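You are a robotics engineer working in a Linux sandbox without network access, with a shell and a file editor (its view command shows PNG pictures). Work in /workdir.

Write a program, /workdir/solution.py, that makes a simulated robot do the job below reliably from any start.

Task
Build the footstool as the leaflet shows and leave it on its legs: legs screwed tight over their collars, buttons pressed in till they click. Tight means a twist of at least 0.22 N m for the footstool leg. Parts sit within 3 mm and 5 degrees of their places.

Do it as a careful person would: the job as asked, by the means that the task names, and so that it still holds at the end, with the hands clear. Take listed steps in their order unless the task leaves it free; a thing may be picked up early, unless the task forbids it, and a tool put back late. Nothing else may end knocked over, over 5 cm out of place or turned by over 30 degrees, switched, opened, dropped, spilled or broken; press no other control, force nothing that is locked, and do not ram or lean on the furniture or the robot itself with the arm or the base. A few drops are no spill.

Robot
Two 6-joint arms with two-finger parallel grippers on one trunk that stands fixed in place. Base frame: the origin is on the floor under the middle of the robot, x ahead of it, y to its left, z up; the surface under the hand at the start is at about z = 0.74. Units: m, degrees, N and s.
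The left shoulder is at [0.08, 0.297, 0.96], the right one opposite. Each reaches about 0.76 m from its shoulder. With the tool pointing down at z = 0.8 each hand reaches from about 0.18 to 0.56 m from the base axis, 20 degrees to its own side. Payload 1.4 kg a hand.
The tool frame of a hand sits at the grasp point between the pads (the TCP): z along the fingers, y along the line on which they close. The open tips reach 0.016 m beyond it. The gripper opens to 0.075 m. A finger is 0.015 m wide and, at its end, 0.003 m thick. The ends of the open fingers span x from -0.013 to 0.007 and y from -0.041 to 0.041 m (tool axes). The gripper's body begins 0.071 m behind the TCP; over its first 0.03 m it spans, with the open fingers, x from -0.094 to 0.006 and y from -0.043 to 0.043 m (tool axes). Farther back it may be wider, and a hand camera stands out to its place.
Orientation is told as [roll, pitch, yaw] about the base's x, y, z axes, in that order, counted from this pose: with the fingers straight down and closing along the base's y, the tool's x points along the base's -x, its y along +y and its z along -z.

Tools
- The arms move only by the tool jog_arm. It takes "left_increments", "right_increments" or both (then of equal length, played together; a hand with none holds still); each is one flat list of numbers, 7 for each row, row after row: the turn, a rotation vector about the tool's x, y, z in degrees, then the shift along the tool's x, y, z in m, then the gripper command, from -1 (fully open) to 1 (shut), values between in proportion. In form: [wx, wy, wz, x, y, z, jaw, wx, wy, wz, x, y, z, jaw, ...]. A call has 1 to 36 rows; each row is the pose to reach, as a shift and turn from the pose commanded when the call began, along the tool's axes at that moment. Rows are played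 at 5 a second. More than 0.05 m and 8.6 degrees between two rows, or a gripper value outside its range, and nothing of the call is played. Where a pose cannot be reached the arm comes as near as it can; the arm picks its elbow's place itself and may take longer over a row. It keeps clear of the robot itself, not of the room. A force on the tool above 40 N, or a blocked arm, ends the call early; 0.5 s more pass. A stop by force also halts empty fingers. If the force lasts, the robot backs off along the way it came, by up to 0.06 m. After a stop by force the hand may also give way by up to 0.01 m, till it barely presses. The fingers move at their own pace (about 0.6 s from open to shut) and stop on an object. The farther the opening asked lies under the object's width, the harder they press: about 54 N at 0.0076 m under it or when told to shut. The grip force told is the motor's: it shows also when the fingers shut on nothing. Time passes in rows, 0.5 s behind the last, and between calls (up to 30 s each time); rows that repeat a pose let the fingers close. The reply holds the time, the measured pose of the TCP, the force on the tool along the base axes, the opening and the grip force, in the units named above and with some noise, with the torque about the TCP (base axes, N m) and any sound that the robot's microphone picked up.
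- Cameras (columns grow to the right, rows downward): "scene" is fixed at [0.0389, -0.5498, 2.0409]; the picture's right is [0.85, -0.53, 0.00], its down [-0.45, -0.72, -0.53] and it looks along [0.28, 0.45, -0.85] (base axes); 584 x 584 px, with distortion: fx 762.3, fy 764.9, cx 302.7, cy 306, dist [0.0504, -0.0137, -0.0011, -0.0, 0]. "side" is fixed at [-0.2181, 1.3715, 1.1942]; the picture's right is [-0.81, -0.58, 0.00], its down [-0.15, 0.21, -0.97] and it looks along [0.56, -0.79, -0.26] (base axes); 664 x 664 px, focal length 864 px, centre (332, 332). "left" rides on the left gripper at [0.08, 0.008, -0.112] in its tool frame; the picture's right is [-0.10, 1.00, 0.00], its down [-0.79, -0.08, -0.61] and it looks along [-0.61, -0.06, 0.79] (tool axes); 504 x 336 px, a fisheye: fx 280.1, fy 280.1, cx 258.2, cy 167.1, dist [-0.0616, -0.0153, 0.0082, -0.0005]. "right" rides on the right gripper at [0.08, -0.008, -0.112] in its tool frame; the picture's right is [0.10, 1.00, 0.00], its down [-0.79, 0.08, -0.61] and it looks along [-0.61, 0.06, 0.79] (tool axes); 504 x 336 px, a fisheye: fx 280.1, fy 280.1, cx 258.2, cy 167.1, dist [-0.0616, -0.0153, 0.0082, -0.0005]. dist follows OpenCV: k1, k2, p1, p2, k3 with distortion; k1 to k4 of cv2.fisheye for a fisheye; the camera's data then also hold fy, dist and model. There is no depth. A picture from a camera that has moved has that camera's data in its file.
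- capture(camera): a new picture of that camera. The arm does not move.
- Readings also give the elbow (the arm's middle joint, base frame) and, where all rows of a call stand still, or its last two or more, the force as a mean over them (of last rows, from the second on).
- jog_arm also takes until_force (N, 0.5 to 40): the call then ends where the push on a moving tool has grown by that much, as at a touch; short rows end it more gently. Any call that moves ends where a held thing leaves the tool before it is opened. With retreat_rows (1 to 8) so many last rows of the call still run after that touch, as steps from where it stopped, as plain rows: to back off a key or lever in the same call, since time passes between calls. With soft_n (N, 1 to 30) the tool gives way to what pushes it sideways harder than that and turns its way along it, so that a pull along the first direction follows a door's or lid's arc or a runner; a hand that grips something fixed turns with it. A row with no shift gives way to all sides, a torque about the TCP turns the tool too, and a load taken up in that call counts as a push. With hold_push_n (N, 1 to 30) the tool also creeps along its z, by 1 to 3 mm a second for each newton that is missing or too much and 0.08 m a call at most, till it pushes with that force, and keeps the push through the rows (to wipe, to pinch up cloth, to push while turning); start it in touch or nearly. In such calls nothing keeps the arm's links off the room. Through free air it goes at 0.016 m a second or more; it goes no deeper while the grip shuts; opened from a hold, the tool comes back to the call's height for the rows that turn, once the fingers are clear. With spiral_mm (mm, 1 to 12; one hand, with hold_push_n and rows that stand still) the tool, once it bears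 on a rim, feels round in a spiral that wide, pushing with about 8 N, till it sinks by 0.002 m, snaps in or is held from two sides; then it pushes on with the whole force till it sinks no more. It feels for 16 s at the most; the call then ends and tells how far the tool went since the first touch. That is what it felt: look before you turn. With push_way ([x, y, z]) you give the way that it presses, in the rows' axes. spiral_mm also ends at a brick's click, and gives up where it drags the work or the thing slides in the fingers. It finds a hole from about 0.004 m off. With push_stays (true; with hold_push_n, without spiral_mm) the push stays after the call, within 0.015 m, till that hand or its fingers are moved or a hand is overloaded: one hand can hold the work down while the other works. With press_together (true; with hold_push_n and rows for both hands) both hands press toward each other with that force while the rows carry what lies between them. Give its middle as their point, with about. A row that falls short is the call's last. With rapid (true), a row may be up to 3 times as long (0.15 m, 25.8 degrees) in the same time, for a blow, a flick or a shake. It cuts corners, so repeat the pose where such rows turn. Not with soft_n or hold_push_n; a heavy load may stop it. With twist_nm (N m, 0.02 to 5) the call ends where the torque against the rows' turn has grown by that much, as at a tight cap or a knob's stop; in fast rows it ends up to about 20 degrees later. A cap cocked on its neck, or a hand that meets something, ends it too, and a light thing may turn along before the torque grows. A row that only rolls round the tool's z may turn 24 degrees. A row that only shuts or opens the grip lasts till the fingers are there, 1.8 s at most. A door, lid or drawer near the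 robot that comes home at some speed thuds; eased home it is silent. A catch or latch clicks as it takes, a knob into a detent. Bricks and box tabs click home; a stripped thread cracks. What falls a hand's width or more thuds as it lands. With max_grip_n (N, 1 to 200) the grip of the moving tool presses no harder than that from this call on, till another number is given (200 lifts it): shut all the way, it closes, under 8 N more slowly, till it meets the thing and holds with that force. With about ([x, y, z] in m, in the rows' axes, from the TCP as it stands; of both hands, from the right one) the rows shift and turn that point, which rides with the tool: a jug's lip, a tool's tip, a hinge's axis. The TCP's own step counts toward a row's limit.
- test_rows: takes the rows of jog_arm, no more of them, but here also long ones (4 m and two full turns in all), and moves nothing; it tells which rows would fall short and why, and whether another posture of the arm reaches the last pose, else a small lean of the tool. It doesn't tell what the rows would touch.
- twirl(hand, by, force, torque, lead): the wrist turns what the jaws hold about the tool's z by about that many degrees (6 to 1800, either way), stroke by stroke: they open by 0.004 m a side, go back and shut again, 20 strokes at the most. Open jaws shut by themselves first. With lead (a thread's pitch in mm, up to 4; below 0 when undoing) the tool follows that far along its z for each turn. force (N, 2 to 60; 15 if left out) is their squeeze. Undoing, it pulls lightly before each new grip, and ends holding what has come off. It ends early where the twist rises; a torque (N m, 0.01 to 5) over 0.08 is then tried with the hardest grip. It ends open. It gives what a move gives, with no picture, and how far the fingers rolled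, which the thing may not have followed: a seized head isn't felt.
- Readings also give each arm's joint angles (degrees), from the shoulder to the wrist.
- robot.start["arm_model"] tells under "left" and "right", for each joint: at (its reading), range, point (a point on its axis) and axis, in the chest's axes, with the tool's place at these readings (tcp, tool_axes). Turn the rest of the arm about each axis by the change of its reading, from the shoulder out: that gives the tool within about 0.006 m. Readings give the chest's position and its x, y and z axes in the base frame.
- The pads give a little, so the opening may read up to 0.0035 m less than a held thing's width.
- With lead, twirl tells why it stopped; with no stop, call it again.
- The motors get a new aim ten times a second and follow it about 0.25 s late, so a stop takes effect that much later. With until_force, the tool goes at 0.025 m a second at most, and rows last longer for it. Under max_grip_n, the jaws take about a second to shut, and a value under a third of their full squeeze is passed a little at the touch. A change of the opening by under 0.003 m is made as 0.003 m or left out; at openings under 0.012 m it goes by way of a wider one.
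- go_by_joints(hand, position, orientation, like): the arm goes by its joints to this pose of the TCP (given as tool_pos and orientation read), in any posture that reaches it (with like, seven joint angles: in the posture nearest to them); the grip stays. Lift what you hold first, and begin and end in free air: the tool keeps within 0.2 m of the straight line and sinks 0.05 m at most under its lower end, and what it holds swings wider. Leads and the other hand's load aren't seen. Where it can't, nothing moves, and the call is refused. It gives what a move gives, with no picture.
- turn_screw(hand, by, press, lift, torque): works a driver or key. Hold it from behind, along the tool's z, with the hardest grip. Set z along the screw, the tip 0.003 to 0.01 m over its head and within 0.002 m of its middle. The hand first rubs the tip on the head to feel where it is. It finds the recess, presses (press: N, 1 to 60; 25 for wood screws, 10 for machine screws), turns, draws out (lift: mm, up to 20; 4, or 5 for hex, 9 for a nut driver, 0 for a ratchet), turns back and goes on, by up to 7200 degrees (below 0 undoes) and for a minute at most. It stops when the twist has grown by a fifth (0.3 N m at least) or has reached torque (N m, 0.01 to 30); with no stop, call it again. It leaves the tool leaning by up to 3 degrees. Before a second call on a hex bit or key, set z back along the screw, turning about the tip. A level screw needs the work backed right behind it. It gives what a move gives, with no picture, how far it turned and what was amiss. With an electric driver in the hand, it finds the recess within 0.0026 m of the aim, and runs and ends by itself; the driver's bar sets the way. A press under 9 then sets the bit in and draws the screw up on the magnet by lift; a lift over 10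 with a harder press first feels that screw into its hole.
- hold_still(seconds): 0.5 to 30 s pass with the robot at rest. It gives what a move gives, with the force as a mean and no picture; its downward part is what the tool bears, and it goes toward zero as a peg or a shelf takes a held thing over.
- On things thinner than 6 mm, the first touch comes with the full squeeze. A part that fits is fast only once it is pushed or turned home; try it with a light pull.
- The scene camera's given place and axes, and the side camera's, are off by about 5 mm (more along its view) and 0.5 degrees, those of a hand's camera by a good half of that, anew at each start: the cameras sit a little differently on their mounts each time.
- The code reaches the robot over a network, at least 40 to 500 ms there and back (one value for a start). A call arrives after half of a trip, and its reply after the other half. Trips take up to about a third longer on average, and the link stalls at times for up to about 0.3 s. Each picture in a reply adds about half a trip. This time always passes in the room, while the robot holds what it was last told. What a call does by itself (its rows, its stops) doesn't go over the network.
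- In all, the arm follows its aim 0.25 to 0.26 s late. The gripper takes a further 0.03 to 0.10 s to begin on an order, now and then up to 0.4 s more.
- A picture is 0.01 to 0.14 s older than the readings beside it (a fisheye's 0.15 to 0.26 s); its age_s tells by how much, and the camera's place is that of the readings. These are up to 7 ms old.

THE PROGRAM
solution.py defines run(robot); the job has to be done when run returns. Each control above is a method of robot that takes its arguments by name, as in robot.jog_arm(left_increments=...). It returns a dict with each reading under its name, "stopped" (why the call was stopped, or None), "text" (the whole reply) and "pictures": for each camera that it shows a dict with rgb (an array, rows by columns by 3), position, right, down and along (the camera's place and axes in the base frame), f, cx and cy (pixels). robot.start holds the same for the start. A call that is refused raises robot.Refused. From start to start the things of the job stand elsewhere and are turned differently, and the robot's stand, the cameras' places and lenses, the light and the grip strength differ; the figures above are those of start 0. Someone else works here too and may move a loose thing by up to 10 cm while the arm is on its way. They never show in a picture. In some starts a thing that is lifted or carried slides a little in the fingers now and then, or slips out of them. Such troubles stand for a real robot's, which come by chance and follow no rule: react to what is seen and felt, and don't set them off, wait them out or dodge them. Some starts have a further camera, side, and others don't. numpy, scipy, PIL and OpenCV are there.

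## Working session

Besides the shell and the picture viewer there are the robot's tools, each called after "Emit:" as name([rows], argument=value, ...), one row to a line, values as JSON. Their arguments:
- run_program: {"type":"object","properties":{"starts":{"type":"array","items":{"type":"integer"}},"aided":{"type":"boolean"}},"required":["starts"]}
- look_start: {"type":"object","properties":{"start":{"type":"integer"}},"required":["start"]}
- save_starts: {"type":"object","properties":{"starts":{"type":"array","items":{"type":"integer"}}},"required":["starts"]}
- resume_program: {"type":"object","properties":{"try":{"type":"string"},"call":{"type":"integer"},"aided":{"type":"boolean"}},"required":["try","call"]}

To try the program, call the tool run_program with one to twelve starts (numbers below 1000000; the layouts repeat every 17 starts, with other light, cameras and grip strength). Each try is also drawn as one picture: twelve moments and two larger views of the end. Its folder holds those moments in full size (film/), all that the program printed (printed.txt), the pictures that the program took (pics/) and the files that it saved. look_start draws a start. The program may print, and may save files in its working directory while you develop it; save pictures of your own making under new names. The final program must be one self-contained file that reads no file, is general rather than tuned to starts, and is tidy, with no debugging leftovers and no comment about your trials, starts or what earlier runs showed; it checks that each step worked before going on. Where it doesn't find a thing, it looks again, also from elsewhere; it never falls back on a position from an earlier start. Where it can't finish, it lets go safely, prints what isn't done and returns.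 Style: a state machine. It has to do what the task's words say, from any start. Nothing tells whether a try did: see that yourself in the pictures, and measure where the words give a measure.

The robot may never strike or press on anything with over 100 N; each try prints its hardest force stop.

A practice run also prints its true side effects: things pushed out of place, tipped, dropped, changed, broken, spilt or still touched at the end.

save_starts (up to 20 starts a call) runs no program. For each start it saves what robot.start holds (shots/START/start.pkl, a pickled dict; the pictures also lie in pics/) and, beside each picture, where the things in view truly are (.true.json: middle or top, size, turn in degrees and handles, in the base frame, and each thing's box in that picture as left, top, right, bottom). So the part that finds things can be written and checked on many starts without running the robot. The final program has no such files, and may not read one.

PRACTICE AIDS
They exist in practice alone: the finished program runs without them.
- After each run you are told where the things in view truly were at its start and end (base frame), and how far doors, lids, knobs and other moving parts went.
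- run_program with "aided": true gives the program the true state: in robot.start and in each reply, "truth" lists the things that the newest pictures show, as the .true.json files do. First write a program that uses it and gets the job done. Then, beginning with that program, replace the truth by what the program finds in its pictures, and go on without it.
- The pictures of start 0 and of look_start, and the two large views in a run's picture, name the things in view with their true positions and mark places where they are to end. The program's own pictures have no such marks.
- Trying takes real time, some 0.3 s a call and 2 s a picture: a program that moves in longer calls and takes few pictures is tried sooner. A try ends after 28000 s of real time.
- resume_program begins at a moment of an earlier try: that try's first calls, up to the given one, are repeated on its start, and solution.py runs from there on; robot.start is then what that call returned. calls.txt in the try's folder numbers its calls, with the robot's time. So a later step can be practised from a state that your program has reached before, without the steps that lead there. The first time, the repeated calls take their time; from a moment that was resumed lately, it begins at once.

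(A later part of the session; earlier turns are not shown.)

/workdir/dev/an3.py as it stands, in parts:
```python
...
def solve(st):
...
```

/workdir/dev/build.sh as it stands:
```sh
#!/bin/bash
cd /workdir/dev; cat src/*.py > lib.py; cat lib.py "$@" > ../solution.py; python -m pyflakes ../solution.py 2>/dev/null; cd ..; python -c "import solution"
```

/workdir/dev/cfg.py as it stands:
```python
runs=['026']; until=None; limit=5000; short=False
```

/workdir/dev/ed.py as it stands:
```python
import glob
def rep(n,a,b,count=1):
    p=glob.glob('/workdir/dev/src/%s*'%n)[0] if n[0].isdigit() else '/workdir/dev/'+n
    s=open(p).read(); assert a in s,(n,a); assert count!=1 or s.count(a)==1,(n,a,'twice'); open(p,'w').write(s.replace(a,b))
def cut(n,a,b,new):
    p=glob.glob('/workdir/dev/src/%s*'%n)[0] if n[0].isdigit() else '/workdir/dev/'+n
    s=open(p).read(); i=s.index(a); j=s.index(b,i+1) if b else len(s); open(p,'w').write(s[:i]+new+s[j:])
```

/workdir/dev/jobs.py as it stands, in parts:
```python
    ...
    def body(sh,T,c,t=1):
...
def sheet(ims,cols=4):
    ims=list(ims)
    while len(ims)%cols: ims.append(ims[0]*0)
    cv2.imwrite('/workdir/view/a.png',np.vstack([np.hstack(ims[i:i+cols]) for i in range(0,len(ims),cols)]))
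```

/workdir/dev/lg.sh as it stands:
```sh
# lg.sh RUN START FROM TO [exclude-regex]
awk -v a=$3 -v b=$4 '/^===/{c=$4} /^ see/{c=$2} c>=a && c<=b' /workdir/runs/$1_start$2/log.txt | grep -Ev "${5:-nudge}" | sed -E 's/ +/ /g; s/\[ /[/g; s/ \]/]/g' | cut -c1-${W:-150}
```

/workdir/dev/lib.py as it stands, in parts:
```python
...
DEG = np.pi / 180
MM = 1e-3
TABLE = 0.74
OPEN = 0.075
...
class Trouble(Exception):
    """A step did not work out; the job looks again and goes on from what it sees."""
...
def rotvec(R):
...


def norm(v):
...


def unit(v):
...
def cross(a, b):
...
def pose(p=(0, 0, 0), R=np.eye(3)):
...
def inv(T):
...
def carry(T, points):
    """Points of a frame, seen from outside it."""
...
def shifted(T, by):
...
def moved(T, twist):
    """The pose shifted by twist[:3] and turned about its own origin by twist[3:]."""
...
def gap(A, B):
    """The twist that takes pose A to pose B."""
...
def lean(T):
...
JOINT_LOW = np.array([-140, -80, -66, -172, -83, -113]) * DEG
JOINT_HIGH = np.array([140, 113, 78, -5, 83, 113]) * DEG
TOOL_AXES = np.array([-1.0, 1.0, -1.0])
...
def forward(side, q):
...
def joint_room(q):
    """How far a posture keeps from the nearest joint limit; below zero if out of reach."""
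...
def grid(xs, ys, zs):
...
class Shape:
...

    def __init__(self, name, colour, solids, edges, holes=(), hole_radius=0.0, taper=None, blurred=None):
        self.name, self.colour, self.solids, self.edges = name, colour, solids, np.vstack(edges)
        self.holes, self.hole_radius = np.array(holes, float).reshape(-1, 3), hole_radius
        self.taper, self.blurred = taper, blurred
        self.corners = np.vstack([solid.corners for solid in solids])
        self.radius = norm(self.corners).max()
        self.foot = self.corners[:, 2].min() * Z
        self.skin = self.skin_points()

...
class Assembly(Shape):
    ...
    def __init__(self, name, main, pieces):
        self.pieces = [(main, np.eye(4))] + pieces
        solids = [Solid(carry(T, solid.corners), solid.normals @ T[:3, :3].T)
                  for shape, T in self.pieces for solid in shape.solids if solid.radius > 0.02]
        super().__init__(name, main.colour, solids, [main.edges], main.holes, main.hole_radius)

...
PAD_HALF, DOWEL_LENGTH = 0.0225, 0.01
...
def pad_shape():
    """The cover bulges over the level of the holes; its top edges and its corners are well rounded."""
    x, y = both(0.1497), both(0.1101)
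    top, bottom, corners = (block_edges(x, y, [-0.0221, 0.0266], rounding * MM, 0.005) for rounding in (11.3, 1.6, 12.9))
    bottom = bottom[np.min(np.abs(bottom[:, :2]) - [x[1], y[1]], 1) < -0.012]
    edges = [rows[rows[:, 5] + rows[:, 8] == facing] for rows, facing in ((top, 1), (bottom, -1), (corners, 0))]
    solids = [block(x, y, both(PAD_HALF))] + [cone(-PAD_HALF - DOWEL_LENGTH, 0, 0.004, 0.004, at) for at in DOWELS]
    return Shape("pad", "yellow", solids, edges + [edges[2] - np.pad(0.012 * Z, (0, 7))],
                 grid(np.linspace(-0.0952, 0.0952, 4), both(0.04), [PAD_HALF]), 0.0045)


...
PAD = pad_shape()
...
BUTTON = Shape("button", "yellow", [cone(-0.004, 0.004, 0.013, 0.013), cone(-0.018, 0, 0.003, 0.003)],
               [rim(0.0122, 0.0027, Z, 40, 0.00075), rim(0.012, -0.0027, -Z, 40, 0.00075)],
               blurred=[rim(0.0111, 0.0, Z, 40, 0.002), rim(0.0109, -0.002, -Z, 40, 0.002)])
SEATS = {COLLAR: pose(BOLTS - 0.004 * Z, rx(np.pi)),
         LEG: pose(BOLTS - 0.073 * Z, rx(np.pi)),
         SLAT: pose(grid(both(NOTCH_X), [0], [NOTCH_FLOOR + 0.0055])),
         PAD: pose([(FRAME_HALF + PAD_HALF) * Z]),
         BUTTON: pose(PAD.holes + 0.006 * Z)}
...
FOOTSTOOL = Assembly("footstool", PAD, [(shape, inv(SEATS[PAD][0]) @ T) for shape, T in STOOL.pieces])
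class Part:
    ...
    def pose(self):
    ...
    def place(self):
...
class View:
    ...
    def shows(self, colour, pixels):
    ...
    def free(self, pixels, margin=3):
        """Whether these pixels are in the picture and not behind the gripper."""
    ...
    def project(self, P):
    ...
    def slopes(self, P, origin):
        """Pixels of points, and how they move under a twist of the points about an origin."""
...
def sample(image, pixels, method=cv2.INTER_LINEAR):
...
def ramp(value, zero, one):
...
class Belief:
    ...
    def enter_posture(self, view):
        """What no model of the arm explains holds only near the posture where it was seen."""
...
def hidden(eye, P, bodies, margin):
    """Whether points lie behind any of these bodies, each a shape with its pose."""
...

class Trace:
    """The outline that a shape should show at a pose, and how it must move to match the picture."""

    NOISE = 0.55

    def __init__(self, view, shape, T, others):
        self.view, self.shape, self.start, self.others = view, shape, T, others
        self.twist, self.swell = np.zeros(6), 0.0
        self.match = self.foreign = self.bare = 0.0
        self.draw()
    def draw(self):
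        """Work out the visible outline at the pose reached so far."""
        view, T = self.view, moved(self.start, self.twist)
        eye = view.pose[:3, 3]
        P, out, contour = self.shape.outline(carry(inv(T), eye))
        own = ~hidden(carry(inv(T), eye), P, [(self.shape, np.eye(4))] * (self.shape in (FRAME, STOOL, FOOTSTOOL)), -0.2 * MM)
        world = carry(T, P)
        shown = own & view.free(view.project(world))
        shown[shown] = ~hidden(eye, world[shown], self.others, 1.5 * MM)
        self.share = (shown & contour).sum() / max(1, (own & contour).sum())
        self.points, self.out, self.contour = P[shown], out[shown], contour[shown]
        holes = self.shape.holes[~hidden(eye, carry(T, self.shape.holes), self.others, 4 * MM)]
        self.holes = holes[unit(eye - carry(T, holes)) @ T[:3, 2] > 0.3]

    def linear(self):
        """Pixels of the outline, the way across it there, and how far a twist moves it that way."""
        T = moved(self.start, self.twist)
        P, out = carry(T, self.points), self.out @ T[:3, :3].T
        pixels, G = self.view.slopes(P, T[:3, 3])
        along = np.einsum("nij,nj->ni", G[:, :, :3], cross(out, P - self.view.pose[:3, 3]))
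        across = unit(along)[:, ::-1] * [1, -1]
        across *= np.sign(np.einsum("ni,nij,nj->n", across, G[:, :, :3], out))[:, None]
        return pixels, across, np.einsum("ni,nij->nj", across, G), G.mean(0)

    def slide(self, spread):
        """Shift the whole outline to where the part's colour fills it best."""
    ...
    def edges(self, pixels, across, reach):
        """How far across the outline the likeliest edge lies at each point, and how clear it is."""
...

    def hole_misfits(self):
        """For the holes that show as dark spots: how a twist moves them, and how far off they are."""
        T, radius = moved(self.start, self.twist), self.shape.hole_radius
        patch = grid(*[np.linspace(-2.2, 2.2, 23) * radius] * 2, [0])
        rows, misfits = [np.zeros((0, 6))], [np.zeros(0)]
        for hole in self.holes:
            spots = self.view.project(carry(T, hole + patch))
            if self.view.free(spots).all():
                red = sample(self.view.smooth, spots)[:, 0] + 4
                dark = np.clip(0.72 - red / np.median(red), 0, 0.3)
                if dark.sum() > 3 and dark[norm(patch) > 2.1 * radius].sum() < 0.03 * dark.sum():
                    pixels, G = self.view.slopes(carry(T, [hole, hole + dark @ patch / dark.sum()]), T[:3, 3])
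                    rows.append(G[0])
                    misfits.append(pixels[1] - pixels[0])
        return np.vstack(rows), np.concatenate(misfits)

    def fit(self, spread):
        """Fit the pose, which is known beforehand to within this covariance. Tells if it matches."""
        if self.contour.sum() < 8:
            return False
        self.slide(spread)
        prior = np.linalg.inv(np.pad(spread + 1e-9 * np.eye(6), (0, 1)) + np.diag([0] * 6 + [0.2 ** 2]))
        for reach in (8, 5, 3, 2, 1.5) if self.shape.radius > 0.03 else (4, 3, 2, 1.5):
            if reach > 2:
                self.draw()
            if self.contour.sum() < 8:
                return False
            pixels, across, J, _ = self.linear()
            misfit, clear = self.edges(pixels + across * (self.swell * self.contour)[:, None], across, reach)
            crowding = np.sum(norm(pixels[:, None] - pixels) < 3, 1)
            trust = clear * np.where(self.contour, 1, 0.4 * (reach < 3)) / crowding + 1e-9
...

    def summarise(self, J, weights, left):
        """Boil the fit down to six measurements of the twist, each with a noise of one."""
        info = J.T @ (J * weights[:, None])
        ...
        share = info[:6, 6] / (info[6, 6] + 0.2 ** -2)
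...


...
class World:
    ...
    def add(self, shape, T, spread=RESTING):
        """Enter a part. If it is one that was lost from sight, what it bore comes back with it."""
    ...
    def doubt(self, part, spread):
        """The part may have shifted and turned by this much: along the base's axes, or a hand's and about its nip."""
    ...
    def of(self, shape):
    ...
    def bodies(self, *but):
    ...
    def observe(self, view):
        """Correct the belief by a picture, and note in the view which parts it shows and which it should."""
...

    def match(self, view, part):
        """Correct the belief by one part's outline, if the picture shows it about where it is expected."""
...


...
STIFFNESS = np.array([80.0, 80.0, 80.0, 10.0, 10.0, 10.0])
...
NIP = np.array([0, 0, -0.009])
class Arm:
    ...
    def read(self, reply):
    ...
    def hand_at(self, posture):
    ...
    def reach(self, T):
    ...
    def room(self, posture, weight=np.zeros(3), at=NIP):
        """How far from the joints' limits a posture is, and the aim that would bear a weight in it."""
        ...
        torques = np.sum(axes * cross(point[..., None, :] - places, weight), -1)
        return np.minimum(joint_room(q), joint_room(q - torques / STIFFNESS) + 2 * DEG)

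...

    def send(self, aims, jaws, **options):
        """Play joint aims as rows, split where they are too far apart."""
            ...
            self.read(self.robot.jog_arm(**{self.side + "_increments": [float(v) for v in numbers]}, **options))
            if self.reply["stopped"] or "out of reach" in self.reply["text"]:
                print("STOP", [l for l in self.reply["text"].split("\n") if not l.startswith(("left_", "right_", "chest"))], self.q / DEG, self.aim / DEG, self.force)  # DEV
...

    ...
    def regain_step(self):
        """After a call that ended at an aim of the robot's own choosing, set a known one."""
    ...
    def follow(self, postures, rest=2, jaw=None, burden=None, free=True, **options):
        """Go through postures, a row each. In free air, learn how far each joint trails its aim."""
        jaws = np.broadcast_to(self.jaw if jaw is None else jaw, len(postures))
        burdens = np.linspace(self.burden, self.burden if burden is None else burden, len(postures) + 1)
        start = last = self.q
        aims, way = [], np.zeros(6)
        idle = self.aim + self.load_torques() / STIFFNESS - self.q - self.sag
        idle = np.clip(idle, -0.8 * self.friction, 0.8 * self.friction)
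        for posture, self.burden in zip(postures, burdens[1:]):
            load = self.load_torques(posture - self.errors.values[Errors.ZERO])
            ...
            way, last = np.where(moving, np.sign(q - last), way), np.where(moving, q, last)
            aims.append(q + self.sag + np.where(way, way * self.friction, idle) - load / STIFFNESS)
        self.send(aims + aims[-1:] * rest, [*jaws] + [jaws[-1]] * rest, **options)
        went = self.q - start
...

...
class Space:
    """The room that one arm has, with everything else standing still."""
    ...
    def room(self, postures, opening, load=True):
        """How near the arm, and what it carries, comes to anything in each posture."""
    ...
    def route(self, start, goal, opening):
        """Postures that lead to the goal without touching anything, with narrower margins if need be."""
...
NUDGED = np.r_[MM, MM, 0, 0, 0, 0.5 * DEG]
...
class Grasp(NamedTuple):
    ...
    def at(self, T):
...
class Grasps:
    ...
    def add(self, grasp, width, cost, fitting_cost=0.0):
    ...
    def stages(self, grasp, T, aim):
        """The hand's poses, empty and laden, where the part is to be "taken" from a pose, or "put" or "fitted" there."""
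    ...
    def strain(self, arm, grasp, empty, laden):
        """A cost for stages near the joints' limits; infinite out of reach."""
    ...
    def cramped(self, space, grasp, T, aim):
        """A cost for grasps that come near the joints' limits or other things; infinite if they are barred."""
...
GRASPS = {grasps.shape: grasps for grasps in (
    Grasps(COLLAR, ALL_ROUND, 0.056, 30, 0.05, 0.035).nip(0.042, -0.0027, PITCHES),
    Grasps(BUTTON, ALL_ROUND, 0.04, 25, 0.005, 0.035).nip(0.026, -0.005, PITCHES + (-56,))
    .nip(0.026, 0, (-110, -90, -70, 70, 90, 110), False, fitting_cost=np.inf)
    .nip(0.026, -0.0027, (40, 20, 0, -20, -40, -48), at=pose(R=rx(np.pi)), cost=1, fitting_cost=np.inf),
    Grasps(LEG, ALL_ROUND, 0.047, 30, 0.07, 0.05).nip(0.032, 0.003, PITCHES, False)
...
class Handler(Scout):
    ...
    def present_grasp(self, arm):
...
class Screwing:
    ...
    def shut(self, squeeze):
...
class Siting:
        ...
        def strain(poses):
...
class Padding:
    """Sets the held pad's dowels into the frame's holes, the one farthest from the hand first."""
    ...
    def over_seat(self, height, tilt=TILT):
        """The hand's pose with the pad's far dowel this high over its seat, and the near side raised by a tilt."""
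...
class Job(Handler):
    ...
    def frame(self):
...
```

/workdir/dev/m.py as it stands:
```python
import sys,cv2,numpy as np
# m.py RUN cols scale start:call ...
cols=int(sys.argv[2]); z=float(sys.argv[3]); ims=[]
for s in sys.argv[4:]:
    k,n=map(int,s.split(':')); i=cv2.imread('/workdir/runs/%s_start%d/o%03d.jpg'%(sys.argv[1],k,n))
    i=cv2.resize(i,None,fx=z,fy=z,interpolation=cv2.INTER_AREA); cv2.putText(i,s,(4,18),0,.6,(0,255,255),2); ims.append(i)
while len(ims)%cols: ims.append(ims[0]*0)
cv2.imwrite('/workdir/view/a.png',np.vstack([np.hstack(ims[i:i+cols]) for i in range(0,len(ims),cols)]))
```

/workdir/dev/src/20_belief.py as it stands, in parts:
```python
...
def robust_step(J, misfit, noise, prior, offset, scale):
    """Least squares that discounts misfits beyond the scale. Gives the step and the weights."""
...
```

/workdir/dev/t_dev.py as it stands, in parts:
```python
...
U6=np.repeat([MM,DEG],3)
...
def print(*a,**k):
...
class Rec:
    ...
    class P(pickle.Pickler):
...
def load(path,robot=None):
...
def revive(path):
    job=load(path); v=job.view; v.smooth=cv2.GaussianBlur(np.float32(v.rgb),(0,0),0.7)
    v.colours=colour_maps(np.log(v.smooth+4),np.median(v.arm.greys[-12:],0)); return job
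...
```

```bash
cd /workdir/dev; cp -r src /tmp/src_026; python - <<'E'
from ed import *
cut('40','    def send(self','            if self.reply["stopped"] or','''    def rows_to(self, aim, back, length):
        """The rows that take the aim on to this one, as counted in a call, none of them too long."""
        step = gap(forward(self.side, self.aim), forward(self.side, aim))
        count = int(max(norm(step[:3]) / 0.047, norm(step[3:]) / (8 * DEG)) / length) + 1
        steps, self.aim = back @ forward(self.side, np.linspace(self.aim, aim, count + 1)[1:]), aim
        return np.c_[rotvec(steps[:, :3, :3]) * TOOL_AXES / DEG, steps[:, :3, 3] * TOOL_AXES,
                     np.full(count, np.clip(1 - 2 * self.jaw / OPEN, -1, 1))].tolist()

    def eased(self, q, burden):
        """The aim, drawn toward where the arm is: a call that ends too far off its aim counts as blocked."""
        excess = norm((forward(self.side, self.aim) - forward(self.side, q))[:3, 3]) - 5 * MM * norm(burden)
        return q + (self.aim - q) * 0.045 / excess if excess > 0.046 else None

    def send(self, steps, **options):
        """Play steps, each the joints' aim, the readings that it should lead to, the burden and the opening."""
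        self.regain_step()
        while steps:
            back, rows = inv(forward(self.side, self.aim)), []
            while steps and len(rows) < 29:
                aim, q, burden, self.jaw = steps.pop(0)
                rows += self.rows_to(np.clip(aim, JOINT_LOW, JOINT_HIGH), back, 3 if options.get("rapid") else 1)
            if self.eased(q, burden) is not None:
                print("  eased")  # DEV
                rows += self.rows_to(np.clip(self.eased(q, burden), JOINT_LOW, JOINT_HIGH), back, 1)
            self.read(self.robot.jog_arm(**{self.side + "_increments": sum(rows, [])}, **options))
''')
rep('40','''        aims, way = [], np.zeros(6)''','''        steps, way = [], np.zeros(6)''')
rep('40','''        for posture, self.burden in zip(postures, burdens[1:]):''','''        for posture, self.burden, jaw in zip(postures, burdens[1:], jaws):''')
rep('40','''            aims.append(q + self.sag + np.where(way, way * self.friction, idle) - load / STIFFNESS)
        self.send(aims + aims[-1:] * rest, [*jaws] + [jaws[-1]] * rest, **options)''','''            aim = q + self.sag + np.where(way, way * self.friction, idle) - load / STIFFNESS
            steps.append((aim, q, self.burden, jaw))
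        self.send(steps + steps[-1:] * rest, **options)''')
rep('40','''        jaws = np.broadcast_to(''','''        if not np.isfinite(postures).all():
            raise Trouble(f"the {self.side} arm cannot reach that far")
        jaws = np.broadcast_to(''')
rep('40','''        return np.minimum(joint_room(q), joint_room(q - torques / STIFFNESS) + 2 * DEG)''','''        give = np.sum(torques ** 2 / STIFFNESS, -1) / norm(weight) - 5 * MM * norm(weight)
        return np.min([joint_room(q), joint_room(q - torques / STIFFNESS) + 2 * DEG,
                       np.interp(np.nan_to_num(give), [0.02, 0.045, 0.06], [90, 10, 1.55]) * DEG], 0)''')
E
bash build.sh t_dev.py; cat > tpad.py <<'E'
exec(open('/workdir/dev/jobs.py').read())
for k in (3,11,13,15,16,9):
    st=None;prev=''
    for l in open('/workdir/runs/026_start%d/log.txt'%k):
        if l.startswith('==='): st=l.split()[1]
        if st=='pad' and l.startswith(' see') and prev.startswith('lifted'):
            n=int(l.split()[1]); j=revive('/workdir/runs/026_start%d/look%03d.pkl'%(k,n)); a=[a for a in j.arms if a.held][0]; j.world.observe(j.view)
            g=GRASPS[PAD]; T=shifted(j.frame.pose@SEATS[PAD][0],.024*Z)
            try: P=Padding(j,a,j.frame)
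            except Trouble as e:
                tu=j.present_grasp(a).at(g.turns); e,ld=g.stages(tu,T,'fitted'); S=Space(j.world,a,alone=True)
                print(k,n,'infeasible',g.strain(a,tu,e,ld),[S.room(a.reach(s),OPEN,load=False)/MM for s in e+ld]); continue
            r=Space(j.world,a).route(a.posture,a.reach(P.over_seat(.045)),.045); c=[a.posture,*r]
            path=np.vstack([np.linspace(x,y,8) for x,y in zip(c,c[1:])]); H=a.hand_at(path); Tp=H@a.held.local
            tq=np.sum(cross(Tp[:,:3,3]-H[:,:3,3],g.weight)*H[:,:3,1],1)
            print(k,n,len(r),'tilt',np.round(lean(Tp).max()/DEG),'torque %.2f %.2f'%(tq[0],np.abs(tq).max()),'nip',carry(inv(a.held.local),NIP)/MM, 'nominal',carry(a.move.grasp.shut,NIP)/MM,'slant %.0f'%(np.arccos(a.move.grasp.shut[:3,2]@a.move.grasp.back)/DEG))
        prev=l
E
python tpad.py
```

```text
3 766 3 tilt 16.0 torque -0.09 0.09 nip [60.39 92.46  0.09] nominal [58.78 95.89 -0.  ] slant 10
11 749 3 tilt 37.0 torque -0.00 0.29 nip [ 7.23 97.11 -0.01] nominal [-2.39 95.58 -0.  ] slant 20
11 805 3 tilt 35.0 torque 0.00 0.26 nip [-0.71 92.45  0.1 ] nominal [-2.39 95.58 -0.  ] slant 20
13 904 2 tilt 39.0 torque -0.17 0.49 nip [106.51  92.35   0.13] nominal [101.22  95.89  -0.  ] slant 10
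15 842 3 tilt 53.0 torque -0.08 0.45 nip [63.69 92.69 -0.1 ] nominal [58.78 95.89 -0.  ] slant 10
15 959 2 tilt 31.0 torque -0.09 0.33 nip [68.64 93.06 -0.05] nominal [58.78 95.89 -0.  ] slant 10
15 1002 3 tilt 29.0 torque -0.07 0.30 nip [66.87 95.04 -0.07] nominal [58.78 95.89 -0.  ] slant 10
15 1121 2 tilt 30.0 torque -0.08 0.22 nip [59.32 93.92 -0.02] nominal [58.78 95.89 -0.  ] slant 10
16 720 4 tilt 31.0 torque -0.07 0.28 nip [59.39 92.29  0.09] nominal [57.61 95.58 -0.  ] slant 20
9 680 infeasible [inf inf] [array([-1000., -1000.]), array([   36.15, -1000.  ]), array([-1000., -1000.]), array([-1000., -1000.])]
```

```bash
cd /workdir/dev; python - <<'E'
exec(open('/workdir/dev/jobs.py').read())
j=revive('/workdir/runs/026_start9/look680.pkl'); a=j.arms[1]; j.world.observe(j.view); g=GRASPS[PAD]; T=shifted(j.frame.pose@SEATS[PAD][0],.024*Z)
z=a.errors.values[:6]
for gr in (a.move.grasp,j.present_grasp(a)):
    print((a.reach(T@gr.at(g.turns).shut)-z)/DEG, g.cramped(Space(j.world,a,alone=True),gr.at(g.turns),T,'fitted'))
for k,n in ((11,772),(15,850),(3,775),(13,915),(16,730)):
    f=min(glob.glob('/workdir/runs/026_start%d/look*.pkl'%k),key=lambda f:abs(int(f.split('look')[1][:-4])-n)); a=load(f).arms[1]; print(k,a.q/DEG)
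E
```

```text
[[ -60.06   34.46   42.15 -163.29   74.36  -89.96]
 [   9.04     nan     nan     nan   -8.19   87.09]] [0.84  inf]
[[ -60.39   38.83   42.82 -179.05   72.83  -98.96]
 [   8.68     nan     nan     nan   -6.82   88.14]] [inf inf]
11 [  19.41   25.19   60.33 -168.59  -56.1    86.62]
15 [  15.93   41.04   26.18 -155.7   -80.85   88.89]
3 [ -12.41   31.07   33.89 -143.61  -69.1    78.9 ]
13 [  13.99   32.74   36.2  -141.47  -80.44   77.52]
16 [  40.3    33.41   34.7  -141.42  -76.49   75.58]
```

```bash
cd /workdir/dev; cat > looks.py <<'E'
exec(open('/workdir/dev/jobs.py').read())
def looks(run,k,states):
    st=None;prev=''
    for l in open('/workdir/runs/%s_start%d/log.txt'%(run,k)):
        if l.startswith('==='): st=l.split()[1]
        if st in states and l.startswith(' see'): yield int(l.split()[1]),prev,l
        prev=l
def look_job(run,k,n): return revive('/workdir/runs/%s_start%d/look%03d.pkl'%(run,k,n))
E
cat > th.py <<'E'
exec(open('/workdir/dev/looks.py').read())
rows=[]
g=grid(*[np.linspace(-.018,.018,49)]*2,[0]).reshape(49,49,3)
for k in (3,11,13,15,16):
    L=list(looks('026',k,('buttons',))); ims=[]
    for n,_,l in L[::3]:
        j=look_job('026',k,n); v=j.view; f=j.world.of(FOOTSTOOL)
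        if not f: continue
        j.world.belief.enter_posture(v); j.world.match(v,f[0]); T=f[0].pose
        c=[h for h in PAD.holes if v.free(v.project(carry(T,h+g))).mean()>.8]
        if not c: continue
        h=c[n%len(c)]; p=sample(v.smooth,v.project(carry(T,h+g))); s=(p[...,0]-p[...,2])/(p[...,0]+10); s=s/np.percentile(s,70)
        a=np.clip(p*200/np.percentile(p[...,0],70),0,255).astype(np.uint8); b=np.uint8(np.clip(s*200,0,255))[...,None].repeat(3,2)
        im=cv2.resize(np.vstack([a[...,::-1],b]),None,fx=1.6,fy=1.6); e=v.pose[:3,3]-carry(T,h)
        cv2.putText(im,'%d %d'%(norm(e)*100,np.arccos(unit(e)[2])/DEG),(2,12),0,.4,(255,0,0)); ims.append(im)
        if len(ims)==18: break
    rows.append(np.hstack((ims+[ims[0]*0]*18)[:18]))
cv2.imwrite('/workdir/view/a.png',np.vstack(rows))
E
python th.py
```

```text
Traceback (most recent call last):
  File "/workdir/dev/th.py", line 9, in <module>
    j.world.belief.enter_posture(v); j.world.match(v,f[0]); T=f[0].pose
                                     ~~~~~~~~~~~~~^^^^^^^^
  File "<string>", line 1158, in match
AttributeError: 'View' object has no attribute 'traces'
```

```bash
cd /workdir/dev; sed -i 's/^    job=load(path); v=job.view; /    job=load(path); v=job.view; v.traces={}; /' t_dev.py; python th.py
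```

```text
(no output)
```

View /workdir/view/a.png

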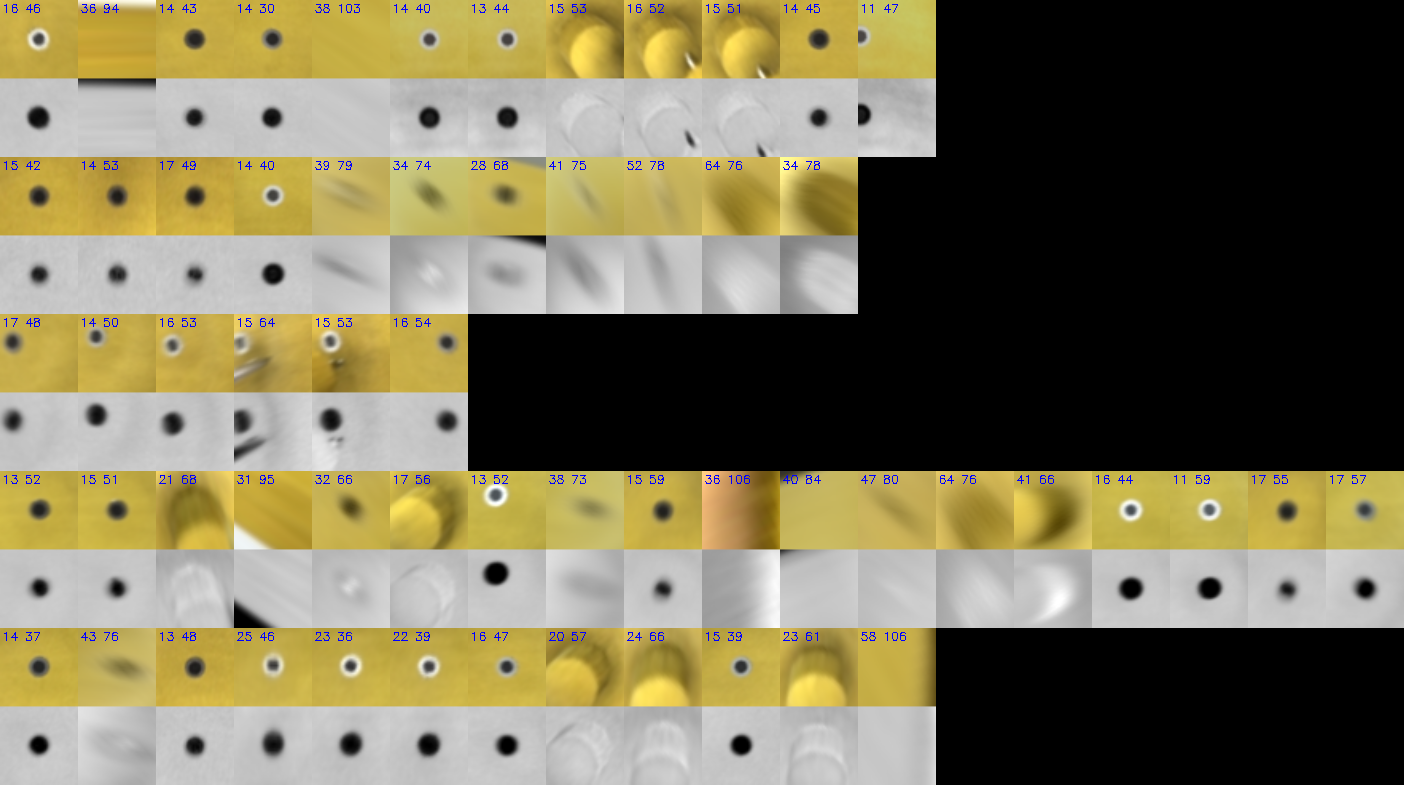

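```bash
cd /workdir/dev; python - <<'E'
from ed import *
rep('25','''class Trace:
''','''PATCH = grid(*[np.arange(-24, 25) * MM] * 2, [0]).reshape(49, 49, 3)


def eyelet(view, T, hole):
    """Looks for the metal ring of a hole in the pad, by its lack of colour. Gives how far it lies from where
    it is expected, if it shows in full, and whether the hole is plainly covered."""
    sight, pixels = carry(inv(T), view.pose[:3, 3]) - hole, view.project(carry(T, hole + PATCH))
    free, out = view.free(pixels), norm(PATCH)
    if sight[2] / norm(sight) ** 2 < 1.3 or unit(sight)[2] < 0.25 or free.mean() < 0.3:
        return None, False
    red, _, blue = sample(view.smooth, pixels).transpose(2, 0, 1)
    colour = (red - blue) / (red + 10)
    bare = np.float32(np.where(free, ramp(colour / max(0.2, np.percentile(colour[free], 70)), 0.8, 0.4), 1))
    core, around = (cv2.filter2D(bare, -1, np.float32(mask / mask.sum())[15:-15, 15:-15])
                    for mask in (out < 3 * MM, np.abs(out - 8 * MM) < MM))
    merit = np.where(out < 0.017, core - 10 * around, -1)
    if merit.max() < 0.5:
        return None, core[out < 6 * MM].max() < 0.25
    own = bare * (norm(PATCH - PATCH.reshape(-1, 3)[merit.argmax()]) < 7.5 * MM)
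    return np.tensordot(own, PATCH, 2) / own.sum(), False


class Trace:
''')
rep('25','''        self.share = (shown''','''        if self.shape is BUTTON:  # It does not stand out against the pad.
            shown &= ~hidden(eye, world + unit(world - eye), [body for body in self.others if body[0].holes.size], 4 * MM)
        self.share = (shown''')
cut('25','''        holes = self.shape.holes[~''','''
    def linear''','')
cut('25','    def hole_misfits','    def summarise','''    def find_holes(self):
        """The holes that show, and their pixels."""
        T = moved(self.start, self.twist)
        found = [(hole, eyelet(self.view, T, hole)[0]) for hole in self.shape.holes]
        self.holes, off = np.array([pair for pair in found if pair[1] is not None]).reshape(-1, 2, 3).transpose(1, 0, 2)
        self.hole_pixels = self.view.project(carry(T, self.holes + off))

    def hole_misfits(self):
        """How a twist moves the holes in the picture, and how far off they are."""
        T = moved(self.start, self.twist)
        pixels, G = self.view.slopes(carry(T, self.holes), T[:3, 3])
        return G.reshape(-1, 6), (self.hole_pixels - pixels).ravel()

    def fit(self, spread):
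        """Fit the pose, which is known beforehand to within this covariance. Tells if it matches."""
        self.find_holes()
        if len(self.holes) < 2 and self.contour.sum() >= 8:
            self.slide(spread)
            self.find_holes()
        by_holes = len(self.holes) > 1
        if by_holes:
            G, misfit = self.hole_misfits()
            self.twist = spread @ G.T @ np.linalg.solve(G @ spread @ G.T + np.eye(len(G)), misfit + G @ self.twist)
        prior = np.linalg.inv(np.pad(spread + 1e-9 * np.eye(6), (0, 1)) + np.diag([0] * 6 + [0.2 ** 2]))
        for reach in (8, 5, 3, 2, 1.5) if self.shape.radius > 0.03 else (4, 3, 2, 1.5):
            if reach > 2:
                self.draw()
            if self.contour.sum() < (1 if by_holes else 8):
                return False
            pixels, across, J, _ = self.linear()
            misfit, clear = self.edges(pixels + across * (self.swell * self.contour)[:, None], across, reach)
            crowding = np.sum(norm(pixels[:, None] - pixels) < 3, 1) * (1 + len(self.holes)) ** 2
            trust = clear * np.where(self.contour, 1, 0.4 * (reach < 3)) / crowding + 1e-9
            rows, more = self.hole_misfits()
            J, misfit = np.vstack([np.c_[J, self.contour], np.pad(rows, ((0, 0), (0, 1)))]), np.r_[misfit, more]
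            noise = np.r_[self.NOISE / np.sqrt(trust), np.full(len(more), 0.25)] * max(1, reach / 2)
            step, weights = robust_step(J, misfit, noise, prior, np.r_[self.twist, self.swell], reach * 0.7)
            self.twist, self.swell = self.twist + step[:6], self.swell + step[6]
        self.left, more = np.split(misfit - J @ step, [len(pixels)])
        inside = self.view.shows("table", pixels - 2.5 * across)[self.contour] < 0.5
        self.match = np.mean(inside & ((np.abs(self.left) < 1) & (clear > 0.1))[self.contour])
        self.match = min(1, self.match + 0.25 * by_holes * np.sum(norm(more.reshape(-1, 2)) < 1))
        self.bare = 1 - inside.mean()
        self.foreign = np.mean(self.view.shows("warm", pixels - 2.5 * across)[self.contour] < 0.35)
        self.summarise(J, weights, misfit - J @ step)
        return self.match > 0.55 and (by_holes or self.foreign < 0.35)

''')
rep('05','''holes=(), hole_radius=0.0, taper''','''holes=(), taper''')
rep('05','''self.holes, self.hole_radius = np.array(holes, float).reshape(-1, 3), hole_radius''','''self.holes = np.array(holes, float).reshape(-1, 3)''')
rep('05','''main.holes, main.hole_radius)''','''main.holes)''')
rep('05','''[PAD_HALF]), 0.0045)''','''[PAD_HALF]))''')
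rep('30','''            return False
        large = part''','''            return False
        if part.shape is BUTTON and isinstance(part.bearer, Part):
            return self.covers_hole(view, part)
        large = part''')
rep('30','''    def match(self''','''    def covers_hole(self, view, button):
        """Whether the picture shows that the hole under a button is covered."""
        pad = button.bearer
        off, covered = eyelet(view, pad.pose, np.r_[button.local[:2, 3], PAD_HALF]) if pad in view.seen else (None, False)
        if covered:
            button.misses, view.seen[button] = 0, 1.0
        elif off is not None:
            button.misses += 1
            view.missed.add(button)
        return covered

    def match(self''')
E
grep -n "def robust_step" -A14 src/20_belief.py; grep -n "class Belief" -A75 src/20_belief.py; bash build.sh t_dev.py
cat > th2.py <<'E'
exec(open('/workdir/dev/looks.py').read())
R=[]
for k in (3,11,13,15,16):
    out=[]
    for n,prev,l in list(looks('026',k,('buttons',)))[::2]:
        j=look_job('026',k,n); v=j.view; w=j.world; f=w.of(FOOTSTOOL)
        if not f or norm(v.arm.pose[:3,3]-f[0].place)>.16 or v.arm.pose[2,3]<.95: continue
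        f=f[0]; w.belief.enter_posture(v); b=inv(v.arm.pose)@f.pose; ok=w.match(v,f); again=''
        if not ok: w.doubt(f,5*NUDGED); ok=w.match(v,f); again='*'
        t=v.traces.get(f)
        if t is None: out.append('%d:none'%n); continue
        r=t.hole_misfits()[1]; d=carry(inv(b),NIP)-carry(inv(f.pose)@v.arm.pose,NIP)
        e=''.join('o' if o is not None else 'x' if c else '.' for o,c in (eyelet(v,f.pose,h) for h in PAD.holes))
        out.append('%d%s%s %s r%.1f d%.0f'%(n,again,'' if ok else '!',e,np.abs(r).max(initial=0),norm(d)/MM))
    print(k,len(out),' | '.join(out[:24]))
E
python th2.py
```

```text
110:def robust_step(J, misfit, noise, prior, offset, scale):
111-    """Least squares that discounts misfits beyond the scale. Gives the step and the weights."""
112-    step = np.zeros(J.shape[1])
113-    for _ in range(4):
114-        weights = 1 / (noise ** 2 * (1 + ((misfit - J @ step) / scale) ** 2) ** 2)
115-        step = np.linalg.solve(J.T @ (J * weights[:, None]) + prior, J.T @ (weights * misfit) - prior @ offset)
116-    return step, weights
117-
118-
119-def find_mount(arm, views):
120-    """Find how the camera sits on the hand from the fingers' outline, which all its views share."""
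121-    def steepness(view):
122-        level = np.log(np.float32(view.rgb) + 10)
123-        return np.hypot(cv2.Sobel(level, -1, 1, 0), cv2.Sobel(level, -1, 0, 1)).mean(2)
124-
5:class Belief:
6-    """A Kalman filter over items (arm errors, landmarks, parts) that can each be corrected."""
7-
8-    def __init__(self):
9-        self.index = {}
10-        self.P = np.zeros((0, 0))
11-
12-    def forget(self, item, spread):
13-        """Enter an item, or make it uncertain again and unrelated to the others."""
14-        spread = np.asarray(spread, float)
15-        if item not in self.index:
16-            self.index[item] = np.arange(len(spread)) + len(self.P)
17-            self.P = np.pad(self.P, (0, len(spread)))
18-        i = self.index[item]
19-        self.P[i, :] = self.P[:, i] = 0
20-        self.P[i, i] = spread ** 2
21-
22-    def drop(self, items):
23-        for item in items:
24-            del self.index[item]
25-        kept = np.concatenate(list(self.index.values()))
26-        self.P = self.P[np.ix_(kept, kept)]
27-        self.index = {item: np.searchsorted(kept, i) for item, i in self.index.items()}
28-
29-    def blur(self, item, covariance):
30-        self.P[np.ix_(self.index[item], self.index[item])] += covariance
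31-
32-    def fade(self, item, part, kept, spread):
33-        i = self.index[item][part]
34-        self.P[i, :] *= kept[:, None]
35-        self.P[:, i] *= kept
36-        self.P[i, i] += (1 - kept ** 2) * spread ** 2
37-
38-    def effects(self, pieces):
39-        H = np.zeros((len(pieces[0][1]), len(self.P)))
40-        for item, matrix in pieces:
41-            H[:, self.index[item]] += matrix
42-        return H
43-
44-    def update(self, H, misfit):
45-        """Take in measurements whose noise has been scaled to one."""
46-        HP = H @ self.P
47-        gain = np.linalg.solve(HP @ H.T + np.eye(len(H)), HP).T
48-        step = gain @ misfit
49-        self.P = self.P - gain @ HP
50-        self.P = (self.P + self.P.T) / 2
51-        for item, i in self.index.items():
52-            item.correct(step[i])
53-
54-    def enter_posture(self, view):
55-        """What no model of the arm explains holds only near the posture where it was seen."""
56-        errors, q = view.arm.errors, view.posture[0]
57-        way = np.abs(q - errors.last_seen)
58-        kept = 0.97 * np.exp(-way / (6 * DEG) - norm(way) / (40 * DEG))
59-        self.fade(errors, Errors.STRAY, kept, Errors.SPREAD[Errors.STRAY])
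60-        errors.values[Errors.STRAY] *= kept
61-        errors.last_seen = q
62-
63-
64-class Landmark:
65-    """A hole or a button's head, as a point."""
66-
67-    LEVELS = {"dot": (TABLE + 0.018, 0.018), "oval": (TABLE + 0.0185, 0.003)}
68-
69-    def __init__(self, kind, place):
70-        self.kind, self.place, self.sightings = kind, place, 0
71-
72-    def correct(self, step):
73-        self.place = self.place + step
74-
75-
76-def best_pairing(expected, S, found, allowed, credit):
77-    """The set of (expected, found) pairs that is most likely taken together."""
78-    count = len(expected)
79-    own = np.arange(count)
80-
3 16 806 .....ooo r1.2 d1 | 828 oooo.o.x r1.6 d1 | 859 .....o.x r0.7 d1 | 882 ...o.oox r1.7 d1 | 912 ...o.oo. r2.5 d5 | 943 .....oox r1.4 d1 | 961 .....oox r2.8 d3 | 995 .....oo. r1.1 d2 | 1023 .....o.x r1.2 d1 | 1046 ...o.oox r1.4 d1 | 1078 ...o.oox r3.3 d4 | 1107 .....oox r1.1 d1 | 1130 .....oox r1.8 d2 | 1160 .....oox r1.2 d1 | 1215 .....oox r1.4 d1 | 1249 .....oox r3.2 d2
11 4 836 ....o.oo r1.5 d1 | 854 ....o.xo r2.9 d2 | 902 ....ooxo r2.1 d1 | 934 ..o.ooxx r0.9 d1
13 8 969* ..o.o.oo r11.7 d10 | 1000*! ..o.o.oo r6.5 d0 | 1041* ....o.o. r5.8 d9 | 1057 ..x.o..o r27.5 d3 | 1087* ....o.oo r6.6 d11 | 1148* ..x.o.oo r8.0 d12 | 1203* ....o.oo r9.4 d12 | 1239 ..o.o.o. r0.5 d1
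15 16 1243 ....o.oo r2.4 d2 | 1261 ....o.oo r1.1 d2 | 1300 ..o.o.o. r0.7 d0 | 1312 ....o.x. r0.6 d1 | 1328 ...oo.xx r0.7 d1 | 1345 ...oxxx. r0.4 d1 | 1406 o.o.xoxo r0.9 d1 | 1427*! ..o.xoxo r16.4 d0 | 1482 o.o.x.xo r0.9 d1 | 1504 o.o.x.xo r0.6 d1 | 1540 o.o.xoxo r2.9 d4 | 1613 ..o.xoxo r2.1 d1 | 1645 ..o.xoxo r1.8 d2 | 1729 o.o.x.xo r1.3 d1 | 1752 o.o.xoxo r0.8 d2 | 1788 o.o.xoxo r1.5 d1
16 13 755 ....o.oo r0.7 d0 | 801 ..o.o.oo r0.9 d1 | 816 ....o.x. r0.7 d1 | 832:none | 844 ooooooxx r0.5 d1 | 876 oooox.x. r0.2 d0 | 901 oooox.x. r0.3 d0 | 953 o.o.ooxx r0.7 d1 | 980 oooo.o.x r0.7 d0 | 1010 o.ooxx.x r0.6 d0 | 1022 o.xoxxxx r0.6 d0 | 1077 ooxoxx.x r0.5 d0 | 1089 x.xoxxxx r0.2 d0
```

```bash
cd /workdir/dev; cat > th3.py <<'E'
exec(open('/workdir/dev/looks.py').read())
ims=[]
for k,ns in ((3,(806,828,961)),(11,(836,854)),(13,(969,1057)),(15,(1243,1427,1540)),(16,(844,))):
    for n in ns:
        j=look_job('026',k,n); v=j.view; w=j.world; f=w.of(FOOTSTOOL)[0]
        t=Trace(v,f.shape,f.pose,w.bodies(f)); t.fit(np.diag((U6*[8,8,8,3,3,3])**2))
        print(k,n,len(t.holes),'r%.1f'%np.abs(t.hole_misfits()[1]).max(),t.twist/U6,'z %.1f lean %.1f'%((f.place[2]-TABLE)/MM,lean(f.pose)/DEG),'left %.2f'%np.median(np.abs(t.left)))
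        im=cv2.resize(np.clip(v.rgb*min(2.2,200/np.percentile(v.rgb,97)),0,255).astype(np.uint8),None,fx=2,fy=2); T=moved(t.start,t.twist)
        for P,c in ((carry(T,t.points),(0,255,0)),(carry(T,PAD.holes),(255,0,0)),(carry(f.pose,PAD.holes),(0,0,255))):
            for u in v.project(P): cv2.circle(im,tuple(np.round(u*2+.5).astype(int)),3,c,-1)
        cv2.putText(im,'%d:%d'%(k,n),(5,40),0,1.3,(255,255,255),3)
        if n in (806,854,969,1057,1243,1427): ims.append(cv2.resize(im[...,::-1],None,fx=.5,fy=.5,interpolation=cv2.INTER_AREA))
sheet(ims,3)
E
python th3.py
```

```text
3 806 3 r0.4 [-0.31  0.16 -0.26  0.06 -0.19  0.28] z 186.5 lean 0.2 left 0.15
3 828 5 r0.2 [-1.07  0.93  0.38  0.14 -0.09 -0.05] z 186.0 lean 0.3 left 0.56
3 961 2 r0.0 [ 3.46 -3.03  0.59 -0.09 -0.24 -0.02] z 186.2 lean 0.3 left 0.13
11 836 3 r0.4 [-1.29  0.34 -0.51 -0.01 -0.21  0.15] z 185.8 lean 0.4 left 0.27
11 854 2 r0.0 [-1.95  0.9  -0.52  0.04  0.01 -0.03] z 185.7 lean 0.4 left 0.15
13 969 4 r0.8 [-3.75 -2.08  9.53  4.21  4.75 -1.29] z 186.2 lean 0.7 left 0.24
13 1057 2 r0.1 [-3.96 -3.58  9.97  3.98  4.53 -2.29] z 186.3 lean 0.6 left 0.24
15 1243 3 r0.4 [-0.62 -1.57  1.7  -0.25 -0.1  -0.17] z 185.2 lean 0.3 left 0.28
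15 1427 3 r0.1 [-5.61 -3.15  6.06  0.59 -1.96 -1.23] z 185.5 lean 0.0 left 0.18
15 1540 4 r0.1 [-0.31 -3.94  1.29 -0.35 -0.2  -0.21] z 185.5 lean 0.1 left 0.35
16 844 6 r0.3 [-0.59 -0.48 -0.6   0.09  0.6  -0.09] z 185.2 lean 0.2 left 0.30
```

View /workdir/view/a.png

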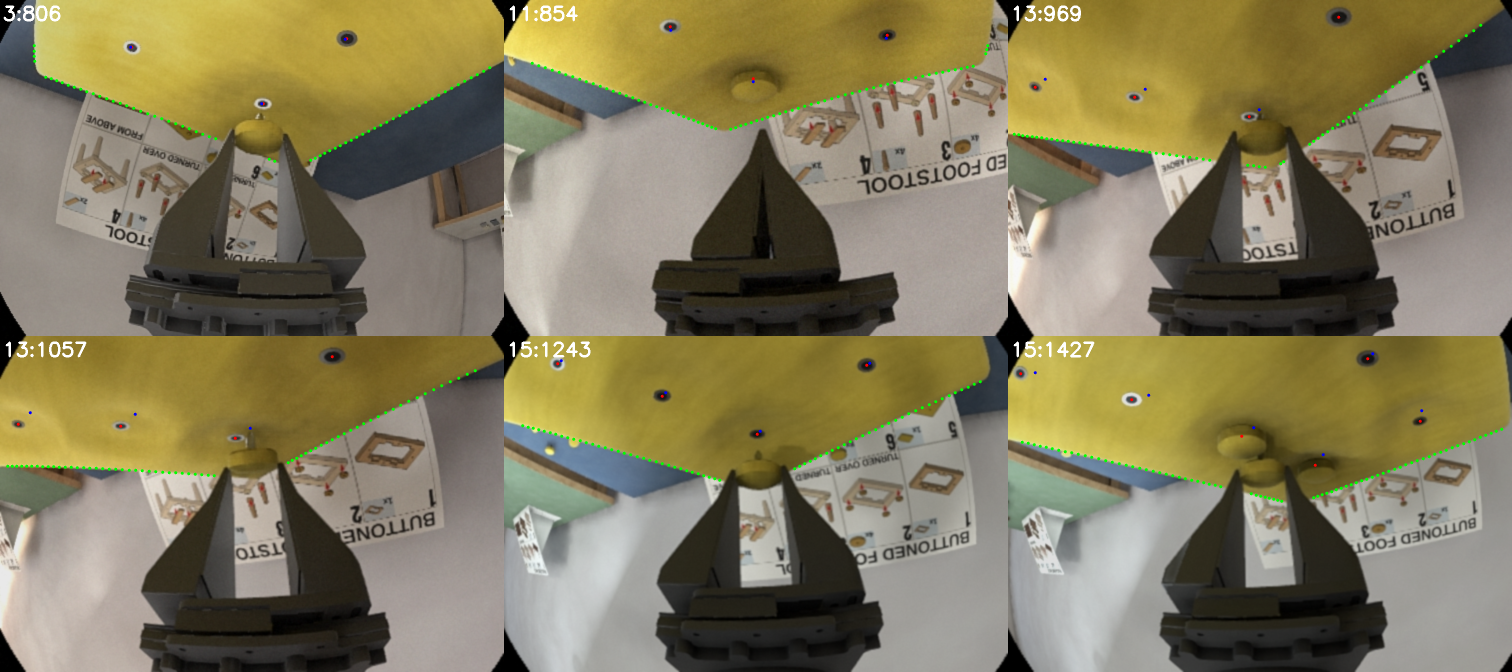

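```bash
cd /workdir/dev; bash lg.sh 026 13 904 972 'nudge' | cut -c1-120 | tail -32
```

```text
 see 931 l [0.19 0.12 0.21] pad:1.00/0
pad [4.94 -0.28 25.4 2.25 2.33 0.67] [-1.4 -0.5 -3.5] true [4. 0. 66.] yaw 0 tilt 3
 see 935 l [0.02 -0. -0.26] pad:1.00/0
pad [4.72 -1.34 18.32 2.02 1.47 0.77] [-0.8 -1.5 -5.9] true [4. -1. 59.] yaw 0 tilt 2
pad [4.05 -0.86 11.26 2.2 0.28 0.01] [-2.5 -0.4 1.9] true [3. -1. 53.] yaw 0 tilt 2
pad [-0.62 -2.7 9.33 2. 1.22 0.52] [2.4 1.2 -2.8] true [0. -3. 51.] yaw 0 tilt 2
pad [0.28 -2.51 8.36 1.86 1.1 0.31] [-1.5 0.2 -3.8] true [0. -2. 50.] yaw 0 tilt 2
pad [0.85 -1.68 5.78 1.73 1.11 -0.6] [-2. 0.2 -4.8] true [0. -1. 47.] yaw 0 tilt 2
pad [0.85 -1.68 5.78 1.73 1.11 -0.6] [-2. 0.2 -4.8] true [0. -1. 47.] yaw 0 tilt 2
 see 944 l [0.03 0.11 0.15] pad:1.00/0
pad [0.75 -0.74 3.74 0.5 -1.41 -0.16] [1.4 1.2 1.7] true [-1. 0. 44.] yaw 0 tilt 2
 see 948 l [-0.26 0.12 -0.45] 
pad [0.67 -3.16 1.71 0.58 0.68 -0.11] [0. -0.8 -2.1] true [0. -3. 50.] yaw 2 tilt 6
=== buttons call 949 t 1853 cpu 73
fetch button at [0.364, -0.156, 0.758] left cost 1.5 pitch 28 False
 see 952 l [-0.25 -1.21 1.08] 
grasp miss [1.54 -2.78 2.41]
 see 958 l [-0.41 0.29 0.19] 
grip 0.0246 22.8
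lifted [-1.99 2.05 29.41 0.72 0.29 -0.67] [-1.6 3.3 -2.] [-0.28 -0.09 -0.07 0.12 0.14 0.28]
 see 964 l [0.19 0.28 -0.41] but:1.00/2
seen [-1.55 2.16 29.58 -0.54 -0.99 -0.6]
 see 966 l [0.46 0.02 -0.18] but:0.96/2
 see 969 l [0.13 -0.36 0.31] but:0.96/2
in hand [-1.25 -0.14 -12.27] lean 0.9 [0.24 -1.04 13.7] TRUE [3. 4. 7.] tilt 1
 feel [1.48 -0.39 8.27] [3.8 -2.7 4.5] TRUE [4. 4. 7.] tilt 1
 feel [1.99 -0.44 8.36] [4.6 -2.1 5.3] TRUE [4. 4. 7.] tilt 1
 feel [2.39 -0.57 8.32] [4.8 -2.8 4.1] TRUE [4. 5. 7.] tilt 3
 feel [2.64 0.11 8.49] [6.2 -1.3 3.6] TRUE [4. 5. 7.] tilt 6
 feel [1.77 0.22 8.76] [4.6 -1.7 2.4] TRUE [3. 6. 7.] tilt 8
 feel [1.9 -0.35 8.75] [5.3 -0.9 2.6] TRUE [3. 6. 7.] tilt 11
 feel [0.6 -0.34 8.9] [5. -1.5 3.2] TRUE [1. 6. 7.] tilt 13
```

```bash
cd /workdir/dev; python m.py 026 3 0.5 13:935 13:944 13:948 3:787 16:738 11:818 2>&1 | tail -1; ls ../runs/026_start13/film | tail -3; for k in 3 11 15 16; do awk '/^===/{s=$2} s=="pad"' ../runs/026_start$k/log.txt | tail -3 | cut -c1-130; done
```

```text
09_1699s.png
10_2091s.png
11_2447s.png
pad [-1.02  0.79  3.29  0.14 -1.16 -0.27] [-4.8  1.2  2.9] true [ 0.  0. 43.] yaw 0 tilt 1
 see 787 l [-0.43 -0.69  0.28] 
pad [-1.84 -0.15 -0.62 -0.16 -0.58  0.87] [-2.2 -1.1 -1.7] true [ 0.  0. 39.] yaw 0 tilt 0
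pad [-1.36 -0.36  3.82  0.58  0.31  0.07] [-1.5 -0.4  3. ] true [ 1.  0. 43.] yaw 0 tilt 1
 see 820 l [0.22 0.22 0.11] 
pad [-0.84  0.31 -0.36  0.01 -0.16  0.09] [-0.3 -1.  -2.1] true [ 1.  0. 39.] yaw 0 tilt 0
pad [-1.35 -0.54  2.03  1.22 -0.42 -0.21] [-1.2  0.9  2. ] true [-1. -1. 43.] yaw 0 tilt 1
 see 1203 l [ 0.16 -0.37  0.56] 
pad [-1.02  0.29 -0.88  0.22 -0.06  0.08] [ 0.1 -0.7 -2.2] true [-1.  0. 39.] yaw 0 tilt 0
pad [-1.68 -0.78  2.67  1.25 -0.08 -0.16] [-4.6 -1.5  3.2] true [ 0.  0. 43.] yaw 0 tilt 1
 see 739 l [0.28 0.04 0.03] 
pad [-1.25 -0.67 -0.57  0.24 -0.03  0.17] [ 1.7  0.7 -2.2] true [ 0. -1. 39.] yaw 0 tilt 0
```

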